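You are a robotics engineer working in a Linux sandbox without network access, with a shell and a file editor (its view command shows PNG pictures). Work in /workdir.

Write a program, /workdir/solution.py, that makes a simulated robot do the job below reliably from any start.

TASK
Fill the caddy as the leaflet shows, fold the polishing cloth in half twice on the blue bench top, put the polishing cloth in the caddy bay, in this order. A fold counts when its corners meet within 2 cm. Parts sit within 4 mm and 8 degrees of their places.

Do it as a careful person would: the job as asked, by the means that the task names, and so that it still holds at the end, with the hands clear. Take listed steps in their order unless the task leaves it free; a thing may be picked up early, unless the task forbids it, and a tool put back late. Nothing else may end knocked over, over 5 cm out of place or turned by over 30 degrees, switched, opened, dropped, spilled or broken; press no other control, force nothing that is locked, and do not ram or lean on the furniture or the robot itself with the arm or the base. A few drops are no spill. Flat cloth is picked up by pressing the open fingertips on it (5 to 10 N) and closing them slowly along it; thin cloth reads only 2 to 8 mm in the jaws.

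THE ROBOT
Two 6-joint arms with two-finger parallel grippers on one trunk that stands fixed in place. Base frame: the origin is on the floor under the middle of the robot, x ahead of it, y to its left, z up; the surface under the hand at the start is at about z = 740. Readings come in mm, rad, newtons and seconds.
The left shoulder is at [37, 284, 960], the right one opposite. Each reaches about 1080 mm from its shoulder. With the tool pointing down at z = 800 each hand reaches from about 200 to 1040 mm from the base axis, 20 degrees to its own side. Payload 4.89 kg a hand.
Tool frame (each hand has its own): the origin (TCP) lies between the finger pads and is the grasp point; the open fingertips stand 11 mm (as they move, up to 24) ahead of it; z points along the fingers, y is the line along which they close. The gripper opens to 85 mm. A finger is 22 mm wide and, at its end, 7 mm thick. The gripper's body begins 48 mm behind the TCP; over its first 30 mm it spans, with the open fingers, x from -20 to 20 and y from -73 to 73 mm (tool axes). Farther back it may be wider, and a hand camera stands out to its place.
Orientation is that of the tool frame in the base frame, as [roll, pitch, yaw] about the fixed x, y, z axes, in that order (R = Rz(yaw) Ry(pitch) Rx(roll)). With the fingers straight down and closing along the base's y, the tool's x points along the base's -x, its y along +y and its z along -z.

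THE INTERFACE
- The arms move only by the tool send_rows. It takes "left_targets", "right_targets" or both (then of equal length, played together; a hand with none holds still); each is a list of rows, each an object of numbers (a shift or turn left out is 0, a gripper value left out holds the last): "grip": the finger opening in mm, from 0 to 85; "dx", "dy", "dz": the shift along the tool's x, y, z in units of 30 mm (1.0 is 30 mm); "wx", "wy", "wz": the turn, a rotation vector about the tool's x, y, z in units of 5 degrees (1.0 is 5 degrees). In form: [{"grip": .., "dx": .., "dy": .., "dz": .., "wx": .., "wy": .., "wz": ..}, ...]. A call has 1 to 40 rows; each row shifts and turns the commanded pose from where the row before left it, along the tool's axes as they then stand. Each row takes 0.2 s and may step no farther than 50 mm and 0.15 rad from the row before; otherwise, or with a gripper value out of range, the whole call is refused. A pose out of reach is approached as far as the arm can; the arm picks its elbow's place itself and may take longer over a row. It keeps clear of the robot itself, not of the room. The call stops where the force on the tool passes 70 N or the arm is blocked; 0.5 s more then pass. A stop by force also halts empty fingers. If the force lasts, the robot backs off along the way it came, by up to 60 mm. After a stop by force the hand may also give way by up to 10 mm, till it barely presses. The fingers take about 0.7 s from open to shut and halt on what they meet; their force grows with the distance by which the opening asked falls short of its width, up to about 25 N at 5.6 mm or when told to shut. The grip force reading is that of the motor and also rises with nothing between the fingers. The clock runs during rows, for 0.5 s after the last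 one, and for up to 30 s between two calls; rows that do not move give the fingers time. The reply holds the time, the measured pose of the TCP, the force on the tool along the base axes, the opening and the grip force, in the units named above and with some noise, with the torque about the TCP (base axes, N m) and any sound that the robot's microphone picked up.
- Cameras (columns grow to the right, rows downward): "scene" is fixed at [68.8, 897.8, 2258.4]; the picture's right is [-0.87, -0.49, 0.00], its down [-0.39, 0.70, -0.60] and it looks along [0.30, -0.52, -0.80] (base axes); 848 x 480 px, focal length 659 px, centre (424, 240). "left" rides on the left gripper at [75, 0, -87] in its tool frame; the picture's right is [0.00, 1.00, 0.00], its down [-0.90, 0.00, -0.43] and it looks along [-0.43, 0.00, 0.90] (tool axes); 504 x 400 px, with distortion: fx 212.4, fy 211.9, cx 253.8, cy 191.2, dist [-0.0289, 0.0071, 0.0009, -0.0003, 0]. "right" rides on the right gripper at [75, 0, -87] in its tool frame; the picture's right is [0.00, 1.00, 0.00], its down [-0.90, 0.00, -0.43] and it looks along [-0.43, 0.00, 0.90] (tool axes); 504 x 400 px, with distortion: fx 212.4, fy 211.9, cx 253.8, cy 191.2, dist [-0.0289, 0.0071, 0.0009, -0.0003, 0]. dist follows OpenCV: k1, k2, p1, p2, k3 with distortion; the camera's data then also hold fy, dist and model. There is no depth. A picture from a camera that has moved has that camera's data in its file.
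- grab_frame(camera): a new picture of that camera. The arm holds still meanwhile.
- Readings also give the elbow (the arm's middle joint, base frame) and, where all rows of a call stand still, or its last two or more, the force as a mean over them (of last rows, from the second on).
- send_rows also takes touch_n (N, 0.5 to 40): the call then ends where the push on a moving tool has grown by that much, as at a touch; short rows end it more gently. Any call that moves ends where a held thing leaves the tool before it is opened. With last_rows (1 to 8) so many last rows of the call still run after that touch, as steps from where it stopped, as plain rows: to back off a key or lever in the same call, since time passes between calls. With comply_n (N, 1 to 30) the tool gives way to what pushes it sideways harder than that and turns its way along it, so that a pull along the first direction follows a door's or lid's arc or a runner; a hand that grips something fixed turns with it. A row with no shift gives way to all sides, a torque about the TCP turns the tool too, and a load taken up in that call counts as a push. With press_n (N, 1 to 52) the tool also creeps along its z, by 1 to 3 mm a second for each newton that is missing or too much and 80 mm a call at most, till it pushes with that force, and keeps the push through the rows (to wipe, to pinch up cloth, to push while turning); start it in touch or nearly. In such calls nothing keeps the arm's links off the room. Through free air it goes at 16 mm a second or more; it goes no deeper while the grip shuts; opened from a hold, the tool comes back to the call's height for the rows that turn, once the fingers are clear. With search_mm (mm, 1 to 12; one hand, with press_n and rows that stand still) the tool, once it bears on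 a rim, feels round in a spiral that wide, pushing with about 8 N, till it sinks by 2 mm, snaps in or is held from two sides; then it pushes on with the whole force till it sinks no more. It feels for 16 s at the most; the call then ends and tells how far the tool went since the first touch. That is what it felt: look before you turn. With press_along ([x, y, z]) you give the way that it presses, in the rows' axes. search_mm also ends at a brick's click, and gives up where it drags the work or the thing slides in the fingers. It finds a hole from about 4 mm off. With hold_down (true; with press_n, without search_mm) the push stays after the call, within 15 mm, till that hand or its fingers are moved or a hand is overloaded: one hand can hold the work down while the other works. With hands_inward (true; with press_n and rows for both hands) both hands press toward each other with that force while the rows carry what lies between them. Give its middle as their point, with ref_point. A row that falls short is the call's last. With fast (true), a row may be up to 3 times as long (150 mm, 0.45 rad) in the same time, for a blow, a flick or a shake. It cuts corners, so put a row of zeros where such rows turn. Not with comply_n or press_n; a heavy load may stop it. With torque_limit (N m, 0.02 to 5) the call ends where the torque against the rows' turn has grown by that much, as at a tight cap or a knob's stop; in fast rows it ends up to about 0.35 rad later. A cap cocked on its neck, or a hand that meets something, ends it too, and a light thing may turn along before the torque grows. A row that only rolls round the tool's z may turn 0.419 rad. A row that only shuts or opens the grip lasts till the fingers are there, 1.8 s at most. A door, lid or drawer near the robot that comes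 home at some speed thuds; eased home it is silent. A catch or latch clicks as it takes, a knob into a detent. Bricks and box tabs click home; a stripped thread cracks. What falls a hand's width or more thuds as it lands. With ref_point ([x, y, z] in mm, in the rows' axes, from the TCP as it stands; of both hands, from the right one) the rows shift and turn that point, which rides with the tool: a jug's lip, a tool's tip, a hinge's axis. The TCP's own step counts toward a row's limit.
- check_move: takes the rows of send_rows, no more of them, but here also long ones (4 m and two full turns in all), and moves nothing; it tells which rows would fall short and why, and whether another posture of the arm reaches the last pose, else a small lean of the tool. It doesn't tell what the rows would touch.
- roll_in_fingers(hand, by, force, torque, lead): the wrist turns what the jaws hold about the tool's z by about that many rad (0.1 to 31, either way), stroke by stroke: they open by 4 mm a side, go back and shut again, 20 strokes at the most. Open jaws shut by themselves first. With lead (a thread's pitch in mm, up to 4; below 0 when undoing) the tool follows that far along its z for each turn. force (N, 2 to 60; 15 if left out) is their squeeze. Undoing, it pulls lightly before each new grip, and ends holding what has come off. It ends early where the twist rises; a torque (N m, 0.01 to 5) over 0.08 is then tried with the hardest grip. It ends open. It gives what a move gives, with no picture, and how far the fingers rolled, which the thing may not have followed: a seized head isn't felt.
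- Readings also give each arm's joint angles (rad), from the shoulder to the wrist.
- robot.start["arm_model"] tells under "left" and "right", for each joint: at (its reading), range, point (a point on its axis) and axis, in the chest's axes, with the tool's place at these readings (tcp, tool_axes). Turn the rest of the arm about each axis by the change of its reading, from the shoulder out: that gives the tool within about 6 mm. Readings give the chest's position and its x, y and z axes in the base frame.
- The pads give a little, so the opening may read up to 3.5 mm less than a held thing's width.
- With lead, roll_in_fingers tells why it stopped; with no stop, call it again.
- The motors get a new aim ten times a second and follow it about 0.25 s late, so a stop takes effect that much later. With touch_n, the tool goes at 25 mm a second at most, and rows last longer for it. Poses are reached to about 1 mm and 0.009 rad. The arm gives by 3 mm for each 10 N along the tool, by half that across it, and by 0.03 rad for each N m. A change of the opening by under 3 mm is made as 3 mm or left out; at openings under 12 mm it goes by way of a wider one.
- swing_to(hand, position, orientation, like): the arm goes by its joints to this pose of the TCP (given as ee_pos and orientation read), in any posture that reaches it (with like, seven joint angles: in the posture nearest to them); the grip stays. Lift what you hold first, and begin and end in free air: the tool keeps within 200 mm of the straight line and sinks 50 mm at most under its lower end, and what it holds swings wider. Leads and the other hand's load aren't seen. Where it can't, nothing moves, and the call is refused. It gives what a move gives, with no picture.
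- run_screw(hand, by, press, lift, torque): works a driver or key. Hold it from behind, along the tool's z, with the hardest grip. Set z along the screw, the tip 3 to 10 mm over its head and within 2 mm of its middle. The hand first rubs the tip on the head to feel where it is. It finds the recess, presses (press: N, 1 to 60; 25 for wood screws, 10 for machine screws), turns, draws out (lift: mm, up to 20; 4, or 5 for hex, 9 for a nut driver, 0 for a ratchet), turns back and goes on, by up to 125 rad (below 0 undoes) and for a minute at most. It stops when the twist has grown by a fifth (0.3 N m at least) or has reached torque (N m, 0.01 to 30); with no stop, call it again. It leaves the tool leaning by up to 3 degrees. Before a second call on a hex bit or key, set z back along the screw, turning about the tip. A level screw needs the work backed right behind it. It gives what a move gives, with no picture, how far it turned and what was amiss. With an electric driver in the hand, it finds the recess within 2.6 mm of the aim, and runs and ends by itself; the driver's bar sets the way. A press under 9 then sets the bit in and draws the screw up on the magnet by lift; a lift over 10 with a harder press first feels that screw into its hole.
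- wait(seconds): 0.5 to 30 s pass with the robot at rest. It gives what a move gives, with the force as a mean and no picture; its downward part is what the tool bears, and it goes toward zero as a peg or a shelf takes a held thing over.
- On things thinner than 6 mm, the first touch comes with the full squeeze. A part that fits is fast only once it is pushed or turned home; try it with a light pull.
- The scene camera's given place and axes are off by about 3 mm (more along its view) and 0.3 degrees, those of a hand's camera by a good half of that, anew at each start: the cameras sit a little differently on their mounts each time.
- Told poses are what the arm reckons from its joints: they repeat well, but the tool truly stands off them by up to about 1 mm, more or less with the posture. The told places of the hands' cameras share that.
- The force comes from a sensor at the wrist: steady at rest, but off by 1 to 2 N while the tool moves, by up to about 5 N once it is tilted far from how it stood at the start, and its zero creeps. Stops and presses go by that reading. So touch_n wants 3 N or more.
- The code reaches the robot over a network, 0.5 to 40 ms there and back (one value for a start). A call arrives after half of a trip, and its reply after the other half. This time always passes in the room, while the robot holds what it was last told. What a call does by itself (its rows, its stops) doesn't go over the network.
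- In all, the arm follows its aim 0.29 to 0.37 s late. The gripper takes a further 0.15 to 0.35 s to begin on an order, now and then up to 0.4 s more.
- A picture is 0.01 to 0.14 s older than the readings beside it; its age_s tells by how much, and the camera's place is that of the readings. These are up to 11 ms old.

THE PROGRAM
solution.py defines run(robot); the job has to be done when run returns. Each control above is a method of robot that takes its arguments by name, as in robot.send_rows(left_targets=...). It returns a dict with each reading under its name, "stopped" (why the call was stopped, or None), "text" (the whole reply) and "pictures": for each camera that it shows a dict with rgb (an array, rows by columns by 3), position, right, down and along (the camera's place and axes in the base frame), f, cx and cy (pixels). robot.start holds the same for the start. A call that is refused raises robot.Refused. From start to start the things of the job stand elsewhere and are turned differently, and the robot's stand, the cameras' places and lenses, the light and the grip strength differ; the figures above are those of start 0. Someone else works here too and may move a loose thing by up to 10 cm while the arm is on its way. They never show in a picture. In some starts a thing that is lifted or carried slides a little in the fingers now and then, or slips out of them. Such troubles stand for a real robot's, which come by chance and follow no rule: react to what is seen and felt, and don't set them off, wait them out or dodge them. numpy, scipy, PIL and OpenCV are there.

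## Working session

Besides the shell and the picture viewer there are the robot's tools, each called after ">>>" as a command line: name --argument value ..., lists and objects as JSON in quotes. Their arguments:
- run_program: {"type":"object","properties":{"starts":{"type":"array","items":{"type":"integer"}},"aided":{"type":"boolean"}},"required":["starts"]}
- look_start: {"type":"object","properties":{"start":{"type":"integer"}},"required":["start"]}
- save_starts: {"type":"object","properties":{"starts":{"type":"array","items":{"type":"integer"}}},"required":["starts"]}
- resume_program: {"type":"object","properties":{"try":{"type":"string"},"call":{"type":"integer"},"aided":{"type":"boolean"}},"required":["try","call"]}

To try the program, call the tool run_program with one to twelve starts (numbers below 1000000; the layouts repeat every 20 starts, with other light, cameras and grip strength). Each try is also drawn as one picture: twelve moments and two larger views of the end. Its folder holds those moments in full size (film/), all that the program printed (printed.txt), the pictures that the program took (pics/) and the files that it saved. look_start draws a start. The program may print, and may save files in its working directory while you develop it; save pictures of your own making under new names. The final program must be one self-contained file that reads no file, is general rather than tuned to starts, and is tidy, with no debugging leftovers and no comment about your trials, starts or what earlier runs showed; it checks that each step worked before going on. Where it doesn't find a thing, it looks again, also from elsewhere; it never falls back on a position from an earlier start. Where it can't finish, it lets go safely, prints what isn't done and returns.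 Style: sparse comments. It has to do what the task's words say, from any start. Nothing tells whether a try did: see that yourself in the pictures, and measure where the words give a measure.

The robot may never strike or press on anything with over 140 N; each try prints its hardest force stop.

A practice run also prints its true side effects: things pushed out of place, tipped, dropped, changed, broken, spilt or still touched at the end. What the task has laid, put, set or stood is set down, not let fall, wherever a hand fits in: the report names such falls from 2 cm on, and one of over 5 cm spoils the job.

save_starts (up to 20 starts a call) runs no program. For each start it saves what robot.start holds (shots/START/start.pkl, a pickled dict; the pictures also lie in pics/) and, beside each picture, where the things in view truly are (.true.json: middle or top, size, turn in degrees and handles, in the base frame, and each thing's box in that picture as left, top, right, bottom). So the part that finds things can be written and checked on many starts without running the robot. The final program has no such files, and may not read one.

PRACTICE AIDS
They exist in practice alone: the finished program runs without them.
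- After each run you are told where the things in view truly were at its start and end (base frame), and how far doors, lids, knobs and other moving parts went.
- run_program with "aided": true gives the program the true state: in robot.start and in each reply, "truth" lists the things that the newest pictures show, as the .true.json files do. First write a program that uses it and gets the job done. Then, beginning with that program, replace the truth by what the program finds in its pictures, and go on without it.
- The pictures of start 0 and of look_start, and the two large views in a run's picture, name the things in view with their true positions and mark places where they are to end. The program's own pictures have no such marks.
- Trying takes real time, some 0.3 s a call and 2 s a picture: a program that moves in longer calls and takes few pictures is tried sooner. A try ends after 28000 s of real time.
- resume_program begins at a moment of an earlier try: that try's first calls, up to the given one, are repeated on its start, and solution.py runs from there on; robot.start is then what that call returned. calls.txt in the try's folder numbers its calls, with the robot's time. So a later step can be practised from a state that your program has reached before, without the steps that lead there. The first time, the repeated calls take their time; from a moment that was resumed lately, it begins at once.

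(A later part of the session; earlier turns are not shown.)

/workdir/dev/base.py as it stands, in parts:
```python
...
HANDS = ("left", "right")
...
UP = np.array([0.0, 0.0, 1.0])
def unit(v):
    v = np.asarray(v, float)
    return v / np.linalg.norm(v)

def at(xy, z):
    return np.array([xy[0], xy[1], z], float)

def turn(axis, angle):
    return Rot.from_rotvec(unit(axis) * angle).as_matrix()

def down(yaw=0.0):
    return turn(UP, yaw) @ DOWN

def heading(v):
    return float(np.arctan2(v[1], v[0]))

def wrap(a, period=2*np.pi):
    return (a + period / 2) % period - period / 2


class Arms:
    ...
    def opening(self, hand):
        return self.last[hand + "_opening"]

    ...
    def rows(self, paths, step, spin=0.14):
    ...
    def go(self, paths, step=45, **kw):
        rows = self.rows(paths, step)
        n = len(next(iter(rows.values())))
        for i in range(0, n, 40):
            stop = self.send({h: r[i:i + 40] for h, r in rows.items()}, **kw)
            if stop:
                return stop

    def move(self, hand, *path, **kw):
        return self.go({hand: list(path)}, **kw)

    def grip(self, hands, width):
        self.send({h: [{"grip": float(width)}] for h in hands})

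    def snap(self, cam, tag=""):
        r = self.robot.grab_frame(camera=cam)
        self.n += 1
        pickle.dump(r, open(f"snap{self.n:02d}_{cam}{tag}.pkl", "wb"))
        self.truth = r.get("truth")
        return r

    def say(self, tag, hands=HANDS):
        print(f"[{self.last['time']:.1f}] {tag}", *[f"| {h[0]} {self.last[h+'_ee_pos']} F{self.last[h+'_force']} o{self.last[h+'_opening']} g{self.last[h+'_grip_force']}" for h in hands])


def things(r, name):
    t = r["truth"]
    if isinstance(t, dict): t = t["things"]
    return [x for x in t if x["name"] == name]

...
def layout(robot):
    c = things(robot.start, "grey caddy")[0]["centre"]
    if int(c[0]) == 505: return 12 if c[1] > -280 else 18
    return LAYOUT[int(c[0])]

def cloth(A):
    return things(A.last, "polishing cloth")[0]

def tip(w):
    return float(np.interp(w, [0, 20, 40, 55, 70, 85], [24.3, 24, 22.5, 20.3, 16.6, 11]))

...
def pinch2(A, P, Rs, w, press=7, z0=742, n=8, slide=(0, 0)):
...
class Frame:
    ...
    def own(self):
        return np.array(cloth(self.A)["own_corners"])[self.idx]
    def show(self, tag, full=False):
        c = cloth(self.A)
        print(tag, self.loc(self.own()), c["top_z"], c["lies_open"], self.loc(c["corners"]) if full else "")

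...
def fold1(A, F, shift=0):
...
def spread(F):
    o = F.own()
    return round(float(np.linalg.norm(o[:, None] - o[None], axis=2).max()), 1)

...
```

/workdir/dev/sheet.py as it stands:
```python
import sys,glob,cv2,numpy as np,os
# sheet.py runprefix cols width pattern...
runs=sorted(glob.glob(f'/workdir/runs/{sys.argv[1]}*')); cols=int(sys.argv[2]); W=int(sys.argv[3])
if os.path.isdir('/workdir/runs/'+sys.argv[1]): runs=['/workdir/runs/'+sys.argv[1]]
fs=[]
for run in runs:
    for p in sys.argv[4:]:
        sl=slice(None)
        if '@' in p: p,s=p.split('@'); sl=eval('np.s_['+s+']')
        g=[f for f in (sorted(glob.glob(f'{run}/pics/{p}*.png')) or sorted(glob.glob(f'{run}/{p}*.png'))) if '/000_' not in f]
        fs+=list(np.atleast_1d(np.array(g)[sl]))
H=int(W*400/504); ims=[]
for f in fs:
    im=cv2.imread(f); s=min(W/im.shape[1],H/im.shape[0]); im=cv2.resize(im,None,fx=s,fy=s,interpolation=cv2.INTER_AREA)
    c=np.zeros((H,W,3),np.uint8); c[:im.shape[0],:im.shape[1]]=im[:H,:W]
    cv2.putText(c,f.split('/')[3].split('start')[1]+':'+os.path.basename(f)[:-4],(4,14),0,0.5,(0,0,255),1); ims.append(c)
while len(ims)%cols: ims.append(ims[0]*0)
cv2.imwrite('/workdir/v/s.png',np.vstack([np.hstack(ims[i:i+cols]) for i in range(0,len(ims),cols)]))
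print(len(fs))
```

View /workdir/v/s.png

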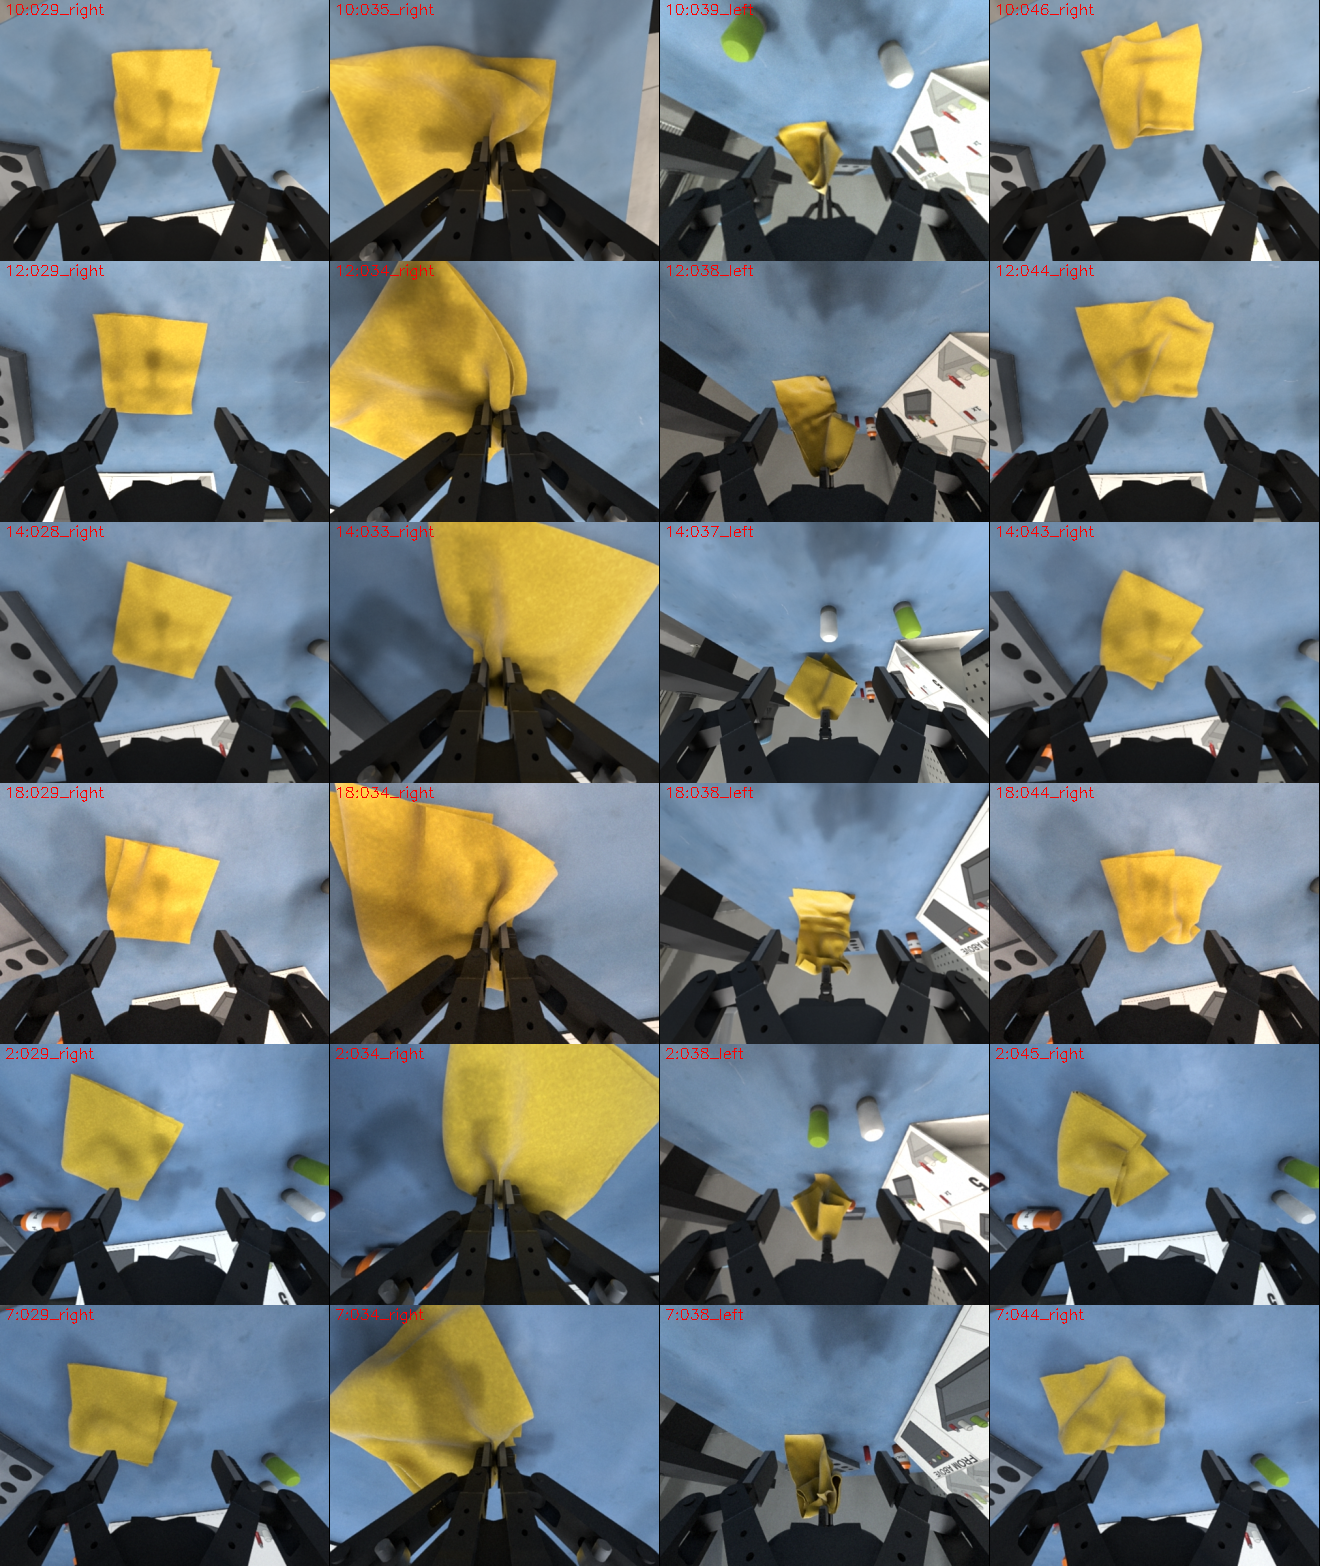

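```bash
cd /workdir
cat >> dev/base.py <<'EOF'
def lay3(A, Rs, d, pts, lean=0.0, zl=752, step=15):
    ax = np.cross(UP, at(d, 0))
    T = {h: (A.pose(h)[0] + 24 * A.pose(h)[1][:, 2])[:2] for h in Rs}
    def pose(h, s, z, a):
        R = turn(ax, a) @ Rs[h]
        return at(T[h] + d * s, z) - 24 * R[:, 2], R
    A.go({h: [pose(h, s, zl + z, lean * k) for s, z, k in pts] for h in Rs}, step=step)
    return {h: pose(h, pts[-1][0], zl + pts[-1][1], lean) for h in Rs}

def rel(F, tag):
    o = F.own(); o = o - [*o[:, :2].mean(0), 740]
    print(tag, "u", np.round(o[:, :2] @ F.u).astype(int), "v", np.round(o[:, :2] @ F.v).astype(int), "z", o[:, 2].astype(int), "S", spread(F), "top", int(cloth(F.A)["top_z"]) - 740)

def grab2(A, F, tilt, w, off, bias=0, press=7, n=8):
    o = F.own()[:, :2]
    v = unit(o[0] + o[2] - o[1] - o[3]); u = np.array([v[1], -v[0]]); yaw = heading(u)
    c = o.mean(0) + 77 * u + bias * v
    T = turn([0, 1, 0], -np.radians(tilt))
    Rs = {"left": down(yaw) @ T, "right": down(yaw + np.pi) @ T}
    P = {"left": c - off * u, "right": c + off * u}
    A.go({"left": [(at(P["left"] + 100 * v - 30 * u, 870), Rs["left"])], "right": [(at(P["right"] - 100 * v + 30 * u, 870), Rs["right"])]})
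    pinch2(A, P, Rs, w, z0=748, press=press, n=n)
    A.go({h: [(at(P[h], 800), Rs[h]), (at(P[h], 915), Rs[h])] for h in HANDS}, step=15)
    return P, Rs, u, v, c

EOF
cat > dev/exp6.py <<'EOF'
def run(robot):
    A = Arms(robot); F = Frame(A)
    fold1(A, F, 40); rel(F, "fold1")
    P, Rs, u, v, c = grab2(A, F, 8, 74, 54)
    rel(F, "up"); A.snap("left")
    trials = [(-1, [(0, 122, 0), (240, 0, 1)], 0, 15), (1, [(0, 122, 0), (240, 0, 1)], 0, 15),
              (-1, [(0, 122, 0), (70, 100, .3), (150, 60, .7), (200, 0, 1)], 0.55, 15),
              (1, [(0, 122, 0), (70, 100, .3), (150, 60, .7), (200, 0, 1)], 0.55, 15),
              (-1, [(0, 122, 0), (70, 100, .3), (150, 60, .7), (200, 0, 1)], 0.3, 45),
              (1, [(0, 122, 0), (70, 100, .3), (150, 60, .7), (200, 0, 1)], 0.3, 45)]
    for s, pts, lean, step in trials:
        A.go({h: [(at(P[h], 915), Rs[h]), (at(P[h] + (200 if s < 0 else -110) * v, 915), Rs[h])] for h in HANDS}, step=20)
        E = lay3(A, Rs, s * v, pts, lean, step=step)
        rel(F, f"laid {s} {lean} {step}")
    A.grip(HANDS, 25); rel(F, "open")
    A.go({h: [(E[h][0] - 40 * E[h][1][:, 2], E[h][1]), (E[h][0] + 110 * UP, Rs[h])] for h in HANDS}, step=15)
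    rel(F, "free")
    A.move("right", (at(c - 250 * v, 950), down(1.5), 85))
    g = np.array(cloth(A)["corners"])[:, :2].mean(0)
    R = down(heading(u) - 0.78)
    A.move("left", (at(g, 880), R, 80)); A.snap("left"); F.show("before", True)
    A.move("left", (at(g, 775), R, 80))
    A.move("left", (at(g, 745), R), step=3, touch_n=3)
    z = A.pose("left")[0][2]; print(z)
    A.move("left", (at(g + 80 * v, z), down(heading(u) - 0.2)), step=5, press_n=3)
    A.say("slid", ["left"]); rel(F, "slid"); F.show("after", True)
    A.move("left", (at(g + 80 * v, 880), R)); A.snap("left")
EOF
cat dev/base.py dev/exp6.py > solution.py
```

```text
(no output)
```

>>> run_program --starts '[14,18,10,3]' --aided true

```text
start 14: the program ran to its end; ended at 116 s after 37 calls; force stops 0; side effects: none; picture: runs/007_start14/film.png
truly, at the start (base frame, mm): grey caddy middle [552.0, -279.0, 755.0], turned 4.0 degrees; polish bottle middle [737.0, -206.0, 789.0], turned 61.0 degrees; felt dauber middle [769.0, 299.0, 772.0], turned 84.0 degrees; felt dauber middle [636.0, 317.0, 772.0], turned 51.0 degrees; hole gauge middle [706.0, -339.0, 771.0], turned 4.0 degrees; polishing cloth middle [575.0, 49.0, 741.0], its own corners [[454.0, 238.0, 741.0], [388.0, -73.0, 741.0], [696.0, -135.0, 741.0], [762.0, 170.0, 742.0]], 99% lying open; blue bench top top [670.0, 0.0, 740.0], turned 90.0 degrees; caddy bay top [555.0, -312.0, 744.0], turned -176.0 degrees; leaflet middle [889.0, -26.0, 873.0], turned -87.0 degrees
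truly, at the end (base frame, mm): grey caddy middle [552.0, -279.0, 755.0], turned 4.0 degrees; polish bottle middle [737.0, -206.0, 789.0], turned 61.0 degrees; felt dauber middle [769.0, 299.0, 772.0], turned 84.0 degrees; felt dauber middle [636.0, 317.0, 772.0], turned 51.0 degrees; hole gauge middle [706.0, -339.0, 771.0], turned 4.0 degrees; polishing cloth middle [567.0, 173.0, 744.0], its own corners [[513.0, 83.0, 741.0], [523.0, 79.0, 746.0], [523.0, 77.0, 744.0], [520.0, 81.0, 743.0]], 27% lying open; blue bench top top [670.0, 0.0, 740.0], turned 90.0 degrees; caddy bay top [555.0, -312.0, 744.0], turned -176.0 degrees; leaflet middle [889.0, -26.0, 873.0], turned -87.0 degrees
pinch [762.6, 763.0] [2.4, 4.8]
fold1 u [-2 -6  4  4] v [ 160 -158  158 -160] z [3 1 1 1] S 320.7 top 17
pinch [758.5, 760.0] [6.4, 4.1]
up u [-5  2  1  2] v [ 14 -12   9 -11] z [21 23 20 21] S 27.1 top 177
laid -1 0 15 u [-4  0  0  4] v [ 12 -17  10  -5] z [2 1 1 2] S 29.1 top 43
laid 1 0 15 u [-7  5  0  2] v [ 8 -6  2 -4] z [1 5 3 4] S 18.3 top 42
laid -1 0.55 15 u [-4  3 -2  3] v [ 8 -9  5 -3] z [4 1 2 2] S 18.5 top 39
laid 1 0.55 15 u [-5  4 -1  2] v [ 5 -3  2 -3] z [1 6 3 4] S 13.2 top 43
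laid -1 0.3 45 u [-3  3 -2  3] v [ 12 -13   3  -3] z [1 1 1 1] S 26.0 top 42
laid 1 0.3 45 u [-6  3  0  2] v [ 5 -2  1 -4] z [1 6 3 4] S 12.4 top 41
open u [-6  2  1  3] v [ 6 -3  1 -4] z [1 6 3 4] S 12.9 top 36
free u [-6  3  0  2] v [ 6 -3  1 -4] z [1 6 3 4] S 13.2 top 21
before [[-119,-21,1],[-110,-29,6],[-113,-26,3],[-111,-31,4]] 761.0 0.27 [[-111,-31,4],[46,-35,3],[45,123,14],[-110,124,19]]
756.4
[113.3] slid | l [569.5, 179.1, 756.9] F[-0.4, -0.5, 2.8] o78.8 g1.4
slid u [-8  5  0  3] v [ 1  1  1 -3] z [1 6 3 4] S 13.3 top 20
after [[-68,21,1],[-56,21,6],[-61,21,3],[-57,18,4]] 760.0 0.27 [[-139,145,18],[-57,18,4],[78,95,3],[-7,226,10]]

start 18: the program ran to its end; ended at 113 s after 37 calls; force stops 0; side effects: none; picture: runs/007_start18/film.png
truly, at the start (base frame, mm): grey caddy middle [505.0, -315.0, 755.0], turned -84.0 degrees; polish bottle middle [834.0, -279.0, 789.0], turned -164.0 degrees; felt dauber middle [590.0, 316.0, 772.0], turned 87.0 degrees; felt dauber middle [669.0, 411.0, 772.0], turned 136.0 degrees; hole gauge middle [723.0, -240.0, 771.0], turned 107.0 degrees; polishing cloth middle [564.0, 31.0, 741.0], its own corners [[447.0, 224.0, 741.0], [374.0, -86.0, 741.0], [681.0, -156.0, 741.0], [754.0, 148.0, 742.0]], 99% lying open; blue bench top top [670.0, 0.0, 740.0], turned 90.0 degrees; caddy bay top [473.0, -318.0, 744.0], turned 96.0 degrees; leaflet middle [889.0, 101.0, 873.0], turned -87.0 degrees
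truly, at the end (base frame, mm): grey caddy middle [505.0, -315.0, 755.0], turned -84.0 degrees; polish bottle middle [834.0, -279.0, 789.0], turned -164.0 degrees; felt dauber middle [590.0, 316.0, 772.0], turned 87.0 degrees; felt dauber middle [669.0, 411.0, 772.0], turned 136.0 degrees; hole gauge middle [723.0, -240.0, 771.0], turned 107.0 degrees; polishing cloth middle [568.0, 161.0, 744.0], its own corners [[514.0, 76.0, 741.0], [518.0, 63.0, 743.0], [513.0, 60.0, 741.0], [523.0, 74.0, 742.0]], 27% lying open; blue bench top top [670.0, 0.0, 740.0], turned 90.0 degrees; caddy bay top [473.0, -318.0, 744.0], turned 96.0 degrees; leaflet middle [889.0, 101.0, 873.0], turned -87.0 degrees
pinch [762.8, 763.0] [2.3, 2.3]
fold1 u [  6 -10   6  -1] v [ 162 -155  155 -161] z [3 1 1 1] S 323.6 top 17
pinch [758.3, 758.7] [4.1, 4.1]
up u [-7  3 -1  5] v [ 29 -19  11 -20] z [23 34 22 30] S 50.5 top 181
laid -1 0 15 u [-3 -1  0  3] v [ 12 -14   5  -3] z [1 1 1 1] S 25.3 top 44
laid 1 0 15 u [ 0 -2  5 -3] v [ 9 -7  6 -7] z [1 3 2 1] S 16.6 top 47
laid -1 0.55 15 u [ 2 -5  5 -2] v [  6 -10   4   0] z [5 1 4 3] S 18.2 top 41
laid 1 0.55 15 u [ 0 -1  7 -6] v [ 9 -4  1 -6] z [1 3 1 1] S 15.8 top 40
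laid -1 0.3 45 u [ 5 -5  6 -6] v [ 12 -14   5  -4] z [4 1 3 2] S 28.2 top 42
laid 1 0.3 45 u [ 0  0  7 -7] v [ 8 -5  3 -7] z [1 4 2 1] S 17.1 top 43
open u [ 0  0  7 -7] v [ 9 -5  3 -7] z [1 3 2 1] S 17.5 top 39
free u [ 0  0  7 -7] v [ 9 -5  3 -7] z [1 3 2 1] S 17.5 top 19
before [[-107,-15,1],[-106,-29,3],[-99,-20,2],[-113,-30,1]] 759.0 0.27 [[-113,-30,1],[44,-38,12],[54,118,1],[-99,127,3]]
756.5
[111.5] slid | l [568.0, 158.8, 756.1] F[-0.4, -0.8, 2.7] o80.9 g1.4
slid u [-5  2  5 -2] v [ 7 -4  6 -9] z [1 3 2 1] S 17.2 top 19
after [[-59,32,1],[-52,20,3],[-49,31,2],[-56,15,1]] 759.0 0.27 [[-129,154,2],[-56,15,1],[80,92,13],[5,231,1]]

start 10: the program ran to its end; ended at 105 s after 37 calls; force stops 0; side effects: none; picture: runs/007_start10/film.png
truly, at the start (base frame, mm): grey caddy middle [582.0, -380.0, 755.0], turned -29.0 degrees; polish bottle middle [780.0, -424.0, 789.0], turned -14.0 degrees; felt dauber middle [636.0, 333.0, 772.0], turned 163.0 degrees; felt dauber middle [789.0, 242.0, 772.0], turned -28.0 degrees; hole gauge middle [770.0, -254.0, 771.0], turned -159.0 degrees; polishing cloth middle [587.0, 38.0, 741.0], its own corners [[486.0, 239.0, 741.0], [388.0, -63.0, 741.0], [688.0, -158.0, 741.0], [786.0, 139.0, 742.0]], 99% lying open; blue bench top top [720.0, -50.0, 740.0], turned 90.0 degrees; caddy bay top [566.0, -408.0, 744.0], turned 151.0 degrees; leaflet middle [935.0, -33.0, 873.0], turned -95.0 degrees
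truly, at the end (base frame, mm): grey caddy middle [582.0, -380.0, 755.0], turned -29.0 degrees; polish bottle middle [780.0, -424.0, 789.0], turned -14.0 degrees; felt dauber middle [636.0, 333.0, 772.0], turned 163.0 degrees; felt dauber middle [789.0, 242.0, 772.0], turned -28.0 degrees; hole gauge middle [770.0, -254.0, 771.0], turned -159.0 degrees; polishing cloth middle [593.0, 165.0, 744.0], its own corners [[533.0, 79.0, 741.0], [541.0, 70.0, 746.0], [539.0, 70.0, 743.0], [540.0, 75.0, 742.0]], 27% lying open; blue bench top top [720.0, -50.0, 740.0], turned 90.0 degrees; caddy bay top [566.0, -408.0, 744.0], turned 151.0 degrees; leaflet middle [935.0, -33.0, 873.0], turned -95.0 degrees
pinch [762.9, 762.8] [2.2, 2.2]
fold1 u [-2 -5  4  3] v [ 160 -159  158 -159] z [3 3 1 1] S 319.2 top 16
pinch [758.9, 758.2] [3.7, 4.4]
up u [-4 -3  2  5] v [ 12 -11   7  -8] z [22 30 21 19] S 24.4 top 178
laid -1 0 15 u [-2 -6  2  7] v [ 10 -20   8   1] z [3 1 1 1] S 30.0 top 43
laid 1 0 15 u [-4  1  2  2] v [ 8 -5  2 -5] z [1 6 2 2] S 14.9 top 43
laid -1 0.55 15 u [-1 -3  1  3] v [  6 -13   4   3] z [4 1 2 1] S 19.0 top 40
laid 1 0.55 15 u [-3 -1  2  2] v [ 5 -1  1 -5] z [1 6 2 3] S 11.2 top 51
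laid -1 0.3 45 u [-1 -2  0  3] v [  7 -12   5   0] z [5 1 3 2] S 19.4 top 43
laid 1 0.3 45 u [-3  1  2  0] v [ 7 -4  1 -4] z [1 6 2 3] S 12.1 top 41
open u [-3  1  2  0] v [ 7 -4  1 -4] z [1 6 2 3] S 13.0 top 35
free u [-4  2  2  0] v [ 7 -4  1 -4] z [1 6 2 3] S 13.2 top 17
before [[-114,-24,1],[-109,-35,6],[-109,-29,2],[-111,-34,3]] 757.0 0.27 [[-111,-34,3],[46,-35,3],[48,121,15],[-110,123,17]]
756.8
[103.6] slid | l [595.6, 166.0, 756.6] F[-0.8, -1.4, 2.9] o80.3 g1.4
slid u [-7  3  1  2] v [ 3 -2  2 -3] z [1 6 2 3] S 12.4 top 17
after [[-64,21,1],[-54,16,6],[-56,19,2],[-55,14,3]] 757.0 0.27 [[-140,146,17],[-55,14,3],[77,98,3],[-7,232,15]]

start 3: the program ran to its end; ended at 111 s after 37 calls; force stops 0; side effects: none; picture: runs/007_start3/film.png
truly, at the start (base frame, mm): grey caddy middle [636.0, -294.0, 755.0], turned 22.0 degrees; polish bottle middle [883.0, -221.0, 789.0], turned -125.0 degrees; felt dauber middle [652.0, 457.0, 772.0], turned 155.0 degrees; felt dauber middle [817.0, 297.0, 772.0], turned -178.0 degrees; hole gauge middle [827.0, -65.0, 771.0], turned -159.0 degrees; polishing cloth middle [628.0, 109.0, 741.0], its own corners [[510.0, 301.0, 741.0], [439.0, -10.0, 741.0], [746.0, -78.0, 741.0], [817.0, 227.0, 742.0]], 99% lying open; blue bench top top [770.0, 50.0, 740.0], turned 90.0 degrees; caddy bay top [649.0, -324.0, 744.0], turned -158.0 degrees
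truly, at the end (base frame, mm): grey caddy middle [636.0, -294.0, 755.0], turned 22.0 degrees; polish bottle middle [883.0, -221.0, 789.0], turned -125.0 degrees; felt dauber middle [652.0, 457.0, 772.0], turned 155.0 degrees; felt dauber middle [817.0, 297.0, 772.0], turned -178.0 degrees; hole gauge middle [827.0, -65.0, 771.0], turned -159.0 degrees; polishing cloth middle [643.0, 236.0, 746.0], its own corners [[581.0, 142.0, 741.0], [613.0, 148.0, 747.0], [614.0, 148.0, 745.0], [588.0, 139.0, 743.0]], 27% lying open; blue bench top top [770.0, 50.0, 740.0], turned 90.0 degrees; leaflet middle [1009.0, 50.0, 873.0], turned -90.0 degrees
pinch [763.1, 763.0] [5.1, 2.4]
fold1 u [  4 -13  16  -7] v [ 161 -158  156 -159] z [1 1 1 1] S 320.0 top 23
pinch [759.0, 758.5] [8.9, 3.5]
up u [-21  18 -13  16] v [ 13 -18  10  -5] z [23 29 21 28] S 50.2 top 178
laid -1 0 15 u [-18  14 -12  16] v [ 18 -21  15 -12] z [3 1 1 2] S 50.1 top 43
laid 1 0 15 u [-20  19 -15  17] v [ 8 -7  1 -3] z [1 6 3 4] S 41.9 top 46
laid -1 0.55 15 u [-19  16 -16  19] v [ 14 -16   8  -5] z [2 1 1 1] S 45.8 top 40
laid 1 0.55 15 u [-19  17 -14  17] v [ 5 -4 -2  1] z [1 6 3 4] S 37.5 top 108
laid -1 0.3 45 u [-17  14 -14  17] v [ 15 -19  12  -8] z [2 1 1 1] S 46.2 top 41
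laid 1 0.3 45 u [-18  16 -13  15] v [ 5 -5  0  0] z [1 7 3 5] S 35.9 top 81
open u [-18  14 -12  15] v [ 4 -1 -1 -1] z [1 7 3 5] S 33.5 top 40
free u [-18  14 -12  15] v [ 4 -1 -1 -1] z [1 7 3 5] S 33.5 top 40
before [[-108,-24,1],[-76,-29,7],[-103,-29,3],[-75,-29,5]] 780.0 0.26 [[-108,-24,1],[50,-37,5],[59,103,3],[-94,120,17]]
759.5
[109.2] slid | l [637.8, 231.3, 757.5] F[-0.6, -1.2, 2.4] o80.5 g0.7
slid u [-17  13 -10  14] v [-6  7 -8  7] z [1 7 3 5] S 33.8 top 33
after [[-53,21,1],[-23,34,7],[-46,19,3],[-22,34,5]] 773.0 0.26 [[-116,150,17],[-53,21,1],[88,92,5],[23,218,4]]
```

```bash
cd /workdir; python3 dev/sheet.py 007 6 300 '*'
```

```text
12
```

View /workdir/v/s.png

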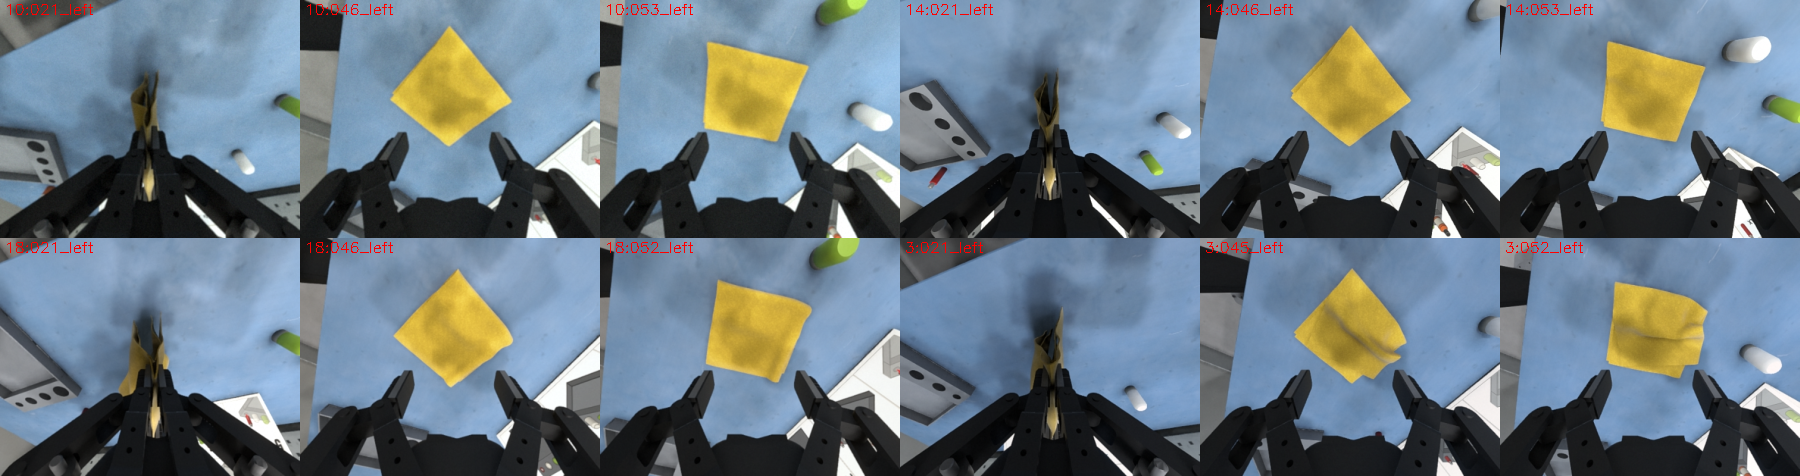

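```bash
cd /workdir
python3 -c "
import pickle,numpy as np
def hit(s,u,v,z):
    p=pickle.load(open(f'shots/{s}/start.pkl','rb'))['pictures']['scene']
    d=p['along']+p['right']*(u-p['cx'])/p['f']+p['down']*(v-p['cy'])/p['f']
    return np.round(p['position']+d*(z-p['position'][2])/d[2])
print(hit(15,978-848,792-480,797),hit(15,1400-848,955-480,797),hit(7,1030-848,184,797),hit(7,1245-848,478,797),hit(5,990-848,1137-960,797),hit(0,730,218,797), hit(0,664,378,797), hit(7,1043-848,424,797))
"
cat > dev/exp7.py <<'EOF'
def run(robot):
    A = Arms(robot)
    xe = things(A.last, "blue bench top")[0]["top"][0] - 340
    def chk(h, path):
        p, R = A.pose(h); rows = []
        for q, S in path:
            d = R.T @ (q - p) / 30; w = np.degrees(Rot.from_matrix(R.T @ S).as_rotvec()) / 5
            rows.append(dict(zip(("dx", "dy", "dz", "wx", "wy", "wz"), map(float, (*d, *w))))); p, R = q, S
        return robot.check_move(**{h + "_targets": rows})
    A.move("left", (at([500, 450], 1000), down(0)))
    first = True
    for y in (0, 150):
        for az in (0, 25, 45):
            out = []
            for lean in (35, 45, 55, 65, 75):
                a = np.radians(az); d = np.array([np.cos(a), np.sin(a), 0])
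                R0 = down(a + np.pi / 2)
                R = turn(np.cross(UP, -d), np.radians(lean)) @ R0
                T = at([xe - 4, y], 735)
                r = chk("right", [(at([xe + 100, y], 900), R0), (T - 24 * R[:, 2] + 100 * UP, R), (T - 24 * R[:, 2], R)])
                if first: print(r); first = False
                out.append(r["text"])
            print(y, az, [len(t) for t in out]); open("chk.txt", "a").write(f"{y} {az}\n" + "\n".join(t.replace("\n", " ") for t in out) + "\n")
EOF
cat dev/base.py dev/exp7.py > solution.py
```

```text
[166. 536. 797.] [ 178. -456.  797.] [160. 546. 797.] [ 219. -361.  797.] [152. 560. 797.] [-109. -554.  797.] [-94.  19. 797.] [-90.   2. 797.]
```

>>> run_program --starts '[6]' --aided true

```text
start 6: the program ran to its end; ended at 3 s after 31 calls; force stops 0; side effects: none; picture: runs/008_start6/film.png
truly, at the start (base frame, mm): grey caddy middle [447.0, -310.0, 755.0], turned -89.0 degrees; polish bottle middle [712.0, -260.0, 789.0], turned 13.0 degrees; felt dauber middle [549.0, 336.0, 772.0], turned 166.0 degrees; felt dauber middle [614.0, 239.0, 772.0], turned -87.0 degrees; hole gauge middle [621.0, -276.0, 771.0], turned -91.0 degrees; polishing cloth middle [553.0, 57.0, 741.0], its own corners [[442.0, 253.0, 741.0], [360.0, -55.0, 741.0], [664.0, -133.0, 741.0], [746.0, 168.0, 742.0]], 99% lying open; blue bench top top [620.0, 0.0, 740.0], turned 90.0 degrees; caddy bay top [414.0, -311.0, 744.0], turned 91.0 degrees; leaflet middle [851.0, 86.0, 873.0], turned -89.0 degrees
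truly, at the end (base frame, mm): grey caddy middle [447.0, -310.0, 755.0], turned -89.0 degrees; polish bottle middle [712.0, -260.0, 789.0], turned 13.0 degrees; felt dauber middle [549.0, 336.0, 772.0], turned 166.0 degrees; felt dauber middle [614.0, 239.0, 772.0], turned -87.0 degrees; hole gauge middle [621.0, -276.0, 771.0], turned -91.0 degrees; polishing cloth middle [553.0, 57.0, 741.0], its own corners [[442.0, 253.0, 741.0], [360.0, -55.0, 741.0], [664.0, -133.0, 741.0], [746.0, 168.0, 742.0]], 99% lying open; blue bench top top [620.0, 0.0, 740.0], turned 90.0 degrees; caddy bay top [414.0, -311.0, 744.0], turned 91.0 degrees
{'stopped': None, 'text': "right hand would fall short: row 3 (row 3: the arm would meet the robot's body; short by 26.0 mm and 0.0 rad; no clear posture reaches the last pose from here; it does with the tool turned by [-0.157, 0.192, -0.105] rad about the base axes)", 'right hand would fall short': "row 3 (row 3: the arm would meet the robot's body; short by 26.0 mm and 0.0 rad; no clear posture reaches the last pose from here; it does with the tool turned by [-0.157, 0.192, -0.105] rad about the base axes)", 'truth': [{'name': 'grey caddy', 'centre': [447.0, -310.0, 755.0], 'size': [210.0, 270.0, 30.0], 'yaw': -89.0, 'tilt': 0, 'foot_top_z': [740.0, 770.0]}, {'name': 'polish bottle', 'centre': [712.0, -260.0, 789.0], 'size': [40.0, 40.0, 98.0], 'yaw': 13.0, 'tilt': 0, 'foot_top_z': [740.0, 838.0]}, {'name': 'felt dauber', 'centre': [549.0, 336.0, 772.0], 'size': [30.0, 30.0, 64.0], 'yaw': 166.0, 'tilt': 0, 'foot_top_z': [740.0, 804.0]}, {'name': 'felt dauber', 'centre': [614.0, 239.0, 772.0], 'size': [30.0, 30.0, 64.0], 'yaw': -87.0, 'tilt': 0, 'foot_top_z': [740.0, 804.0]}, {'name': 'hole gauge', 'centre': [621.0, -276.0, 771.0], 'size':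 [20.0, 20.0, 63.0], 'yaw': -91.0, 'tilt': 0, 'foot_top_z': [740.0, 803.0]}, {'name': 'polishing cloth', 'centre': [553.0, 57.0, 741.0], 'corners': [[360.0, -55.0, 741.0], [664.0, -133.0, 741.0], [746.0, 168.0, 742.0], [442.0, 253.0, 741.0]], 'top_z': 751.0, 'own_corners': [[442.0, 253.0, 741.0], [360.0, -55.0, 741.0], [664.0, -133.0, 741.0], [746.0, 168.0, 742.0]], 'lies_open': 0.99}, {'name': 'blue bench top', 'top': [620.0, 0.0, 740.0], 'size': [1280.0, 680.0], 'yaw': 90.0}, {'name': 'caddy bay', 'top': [414.0, -311.0, 744.0], 'size': [200.0, 195.0], 'yaw': 91.0}], 'pictures': {}}
0 0 [240, 240, 159, 159, 164]
0 25 [240, 238, 237, 162, 164]
0 45 [21, 239, 237, 241, 164]
150 0 [234, 234, 159, 159, 163]
150 25 [240, 238, 237, 162, 164]
150 45 [21, 238, 237, 240, 164]
```

```bash
cd /workdir; cut -c1-260 runs/008_start6/chk.txt | head -12
```

```text
0 0
right hand would fall short: row 3 (row 3: the arm would meet the robot's body; short by 26.0 mm and 0.0 rad; no clear posture reaches the last pose from here; it does with the tool turned by [-0.157, 0.192, -0.105] rad about the base axes)
right hand would fall short: row 3 (row 3: the arm would meet the robot's body; short by 53.0 mm and 0.0 rad; no clear posture reaches the last pose from here; it does with the tool turned by [-0.262, 0.367, -0.262] rad about the base axes)
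right hand would fall short: row 3 (row 3: the arm would meet the robot's body; short by 74.0 mm and 0.0 rad; no clear posture reaches the last pose from here)
right hand would fall short: row 3 (row 3: the arm would meet the robot's body; short by 91.0 mm and 0.0 rad; no clear posture reaches the last pose from here)
right hand would fall short: row 2, 3 (row 2: the arm would meet the robot's body; short by 10.0 mm and 0.087 rad; no clear posture reaches the last pose from here)
0 25
right hand would fall short: row 3 (row 3: the arm would meet the robot's body; short by 15.0 mm and 0.0 rad; no clear posture reaches the last pose from here; it does with the tool turned by [-0.209, 0.105, -0.105] rad about the base axes)
right hand would fall short: row 3 (row 3: the arm would meet the robot's body; short by 45.0 mm and 0.0 rad; no clear posture reaches the last pose from here; it does with the tool turned by [0.035, 0.227, 0.122] rad about the base axes)
right hand would fall short: row 3 (row 3: the arm would meet the robot's body; short by 68.0 mm and 0.0 rad; no clear posture reaches the last pose from here; it does with the tool turned by [-0.227, 0.471, 0.0] rad about the base axes)
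right hand would fall short: row 3 (row 3: the arm would meet the robot's body; short by 101.0 mm and 0.017 rad; no clear posture reaches the last pose from here)
right hand would fall short: row 2, 3 (row 2: the arm would meet the robot's body; short by 21.0 mm and 0.192 rad; no clear posture reaches the last pose from here)
```

```bash
cd /workdir
cat >> dev/base.py <<'EOF'
PATH = [(0, 122, 0), (70, 100, .3), (150, 60, .7), (200, 0, 1)]

def fold1(A, F, shift=0, w=50, bias=0, inset=20):
    u, v = F.u, F.v
    NL, NR, FL, FR = F.c
    yaw = heading(u)
    Rs = {"left": down(yaw - np.pi / 2), "right": down(yaw + np.pi / 2)}
    P = {"left": (NL + FL) / 2 - inset * v + bias * u, "right": (NR + FR) / 2 + inset * v + bias * u}
    pinch2(A, P, Rs, w)
    A.go({h: [(at(P[h], 800), Rs[h]), (at(P[h], 925), Rs[h]), (at(P[h] - (95 + shift) * u, 925), Rs[h])] for h in HANDS}, step=15)
    E = lay3(A, Rs, u, [(0, 135, 0), (60, 115, .3), (130, 60, .7), (175, 0, 1)], 0.5, zl=749)
    A.grip(HANDS, 20)
    A.go({h: [(E[h][0] - 35 * E[h][1][:, 2], E[h][1]), (E[h][0] + 100 * UP, Rs[h])] for h in HANDS}, step=20)

def fold2(A, F, w=74, bias=0, tilt=8, off=54, press=7):
    P, Rs, u, v, c = grab2(A, F, tilt, w, off, bias, press)
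    A.go({h: [(at(P[h] - 110 * v, 915), Rs[h])] for h in HANDS}, step=20)
    E = lay3(A, Rs, v, PATH, 0.45)
    A.grip(HANDS, 25)
    A.go({h: [(E[h][0] - 40 * E[h][1][:, 2], E[h][1]), (E[h][0] + 110 * UP, Rs[h])] for h in HANDS}, step=15)
    A.move("right", (at(c - 250 * v, 950), down(1.5), 85))

def stack(A, F):
    O = F.own()[:, :2].mean(0); g = np.array(cloth(A)["centre"])[:2]
    return O, unit(g - O)

def rot2(v, a):
    return (turn(UP, a) @ at(v, 0))[:2]

def slide(A, F, O1, e1, h="left"):
    O, e = stack(A, F)
    a = wrap(heading(e1) - heading(e))
    y1 = wrap(heading(e1), np.pi / 2)
    g, g1 = O + 120 * e, O1 + 120 * e1
    A.move(h, (at(g, 860), down(y1 - a), 75), (at(g, 775), down(y1 - a), 75))
    A.move(h, (at(g, 745), down(y1 - a)), step=3, touch_n=3)
    z = A.pose(h)[0][2]
    A.move(h, (at(g1, z), down(y1)), step=8, press_n=3)
    A.move(h, (at(g1, 860), down(y1)))

def clamp(A, T, d, lean, h="right"):
    d3 = at(d, 0)
    R = turn(np.cross(UP, -d3), lean) @ down(heading(d) + np.pi / 2)
    n = np.cos(lean) * d3 + np.sin(lean) * UP
    def pose(low, w):
        return low - tip(w) * R[:, 2] + n * w / 2, R, w
    A.move(h, pose(T - 60 * d3 + 100 * UP, 85), pose(T - 60 * d3 - 45 * UP, 85), pose(T - 10 * d3 - 45 * UP, 85), step=30)
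    A.snap("left")
    A.move(h, pose(T - 6 * d3 - 20 * UP, 70), pose(T, 45), pose(T, 30), pose(T, 15), pose(T, 0), pose(T, 0), pose(T, 0), step=6)
    print("clamp", A.opening(h))
    return R

EOF
cat > dev/exp8.py <<'EOF'
def run(robot):
    A = Arms(robot); F = Frame(A)
    V = {3: 0, 7: 1, 10: 2, 19: 3, 1: 4}[layout(robot)]
    xe = things(A.last, "blue bench top")[0]["top"][0] - 340
    fold1(A, F, 30, bias=-2); rel(F, "fold1")
    fold2(A, F, bias=-4); rel(F, "fold2")
    # angle of finger direction from the diagonal, offset of the tip from O (along finger, across), azimuth
    kind, (da, depth, side, az) = [("D", (0, 42, 0, 20)), ("E45", (45, 30, -45, 30)), ("E75", (45, 30, -70, 10)), ("E20", (45, 30, -20, 45)), ("F45", (-45, 30, 45, -15))][V]
    print(kind)
    for trial in range(2):
        d = rot2([1, 0], np.radians(az)); e1 = rot2(d, -np.radians(da)); s = rot2(d, np.pi / 2)
        T = np.array([xe - 4 - 11 * abs(d[1]), F.m[1] + 30])
        slide(A, F, T - depth * d - side * s, e1); rel(F, "edge")
        A.move("left", (at(T + [-30, 230], 830), down(-np.pi / 2) @ turn([0, 1, 0], -0.7), 85))
        R = clamp(A, at(T, 743), d, np.radians(50)); rel(F, "clamped")
        A.snap("left")
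        Rv = down(heading(d) + np.pi / 2)
        L = 180 if kind == "D" else 128
        A.move("left", (at(T + [0, 300], 900), down(-0.9) @ turn([0, 1, 0], -0.8), 85))
        A.move("right", (A.pose("right")[0] + at(15 * d, 30), R), (at(T + 80 * d, 870), Rv), (at(T + 260 * d, 800 + L), Rv), step=15)
        rel(F, "hang"); A.snap("left")
        E = lay3(A, {"right": Rv}, -d, [(0, L - 5, 0), (0.3 * L, 0.85 * L, .2), (0.75 * L, 0.45 * L, .7), (L + 10, 0, 1)], 0.5)["right"]
        A.grip(["right"], 18)
        A.move("right", (E[0] - at(35 * d, -6), E[1]), (E[0] - at(40 * d, -100), E[1]), (at([500, -250], 950), down(1.2), 85), step=20)
        rel(F, "laid"); F.show("", True)
        A.move("left", (at(np.array(cloth(A)["centre"]), 880), down(0), 85)); A.snap("left")
EOF
cat dev/base.py dev/exp8.py > solution.py
```

```text
(no output)
```

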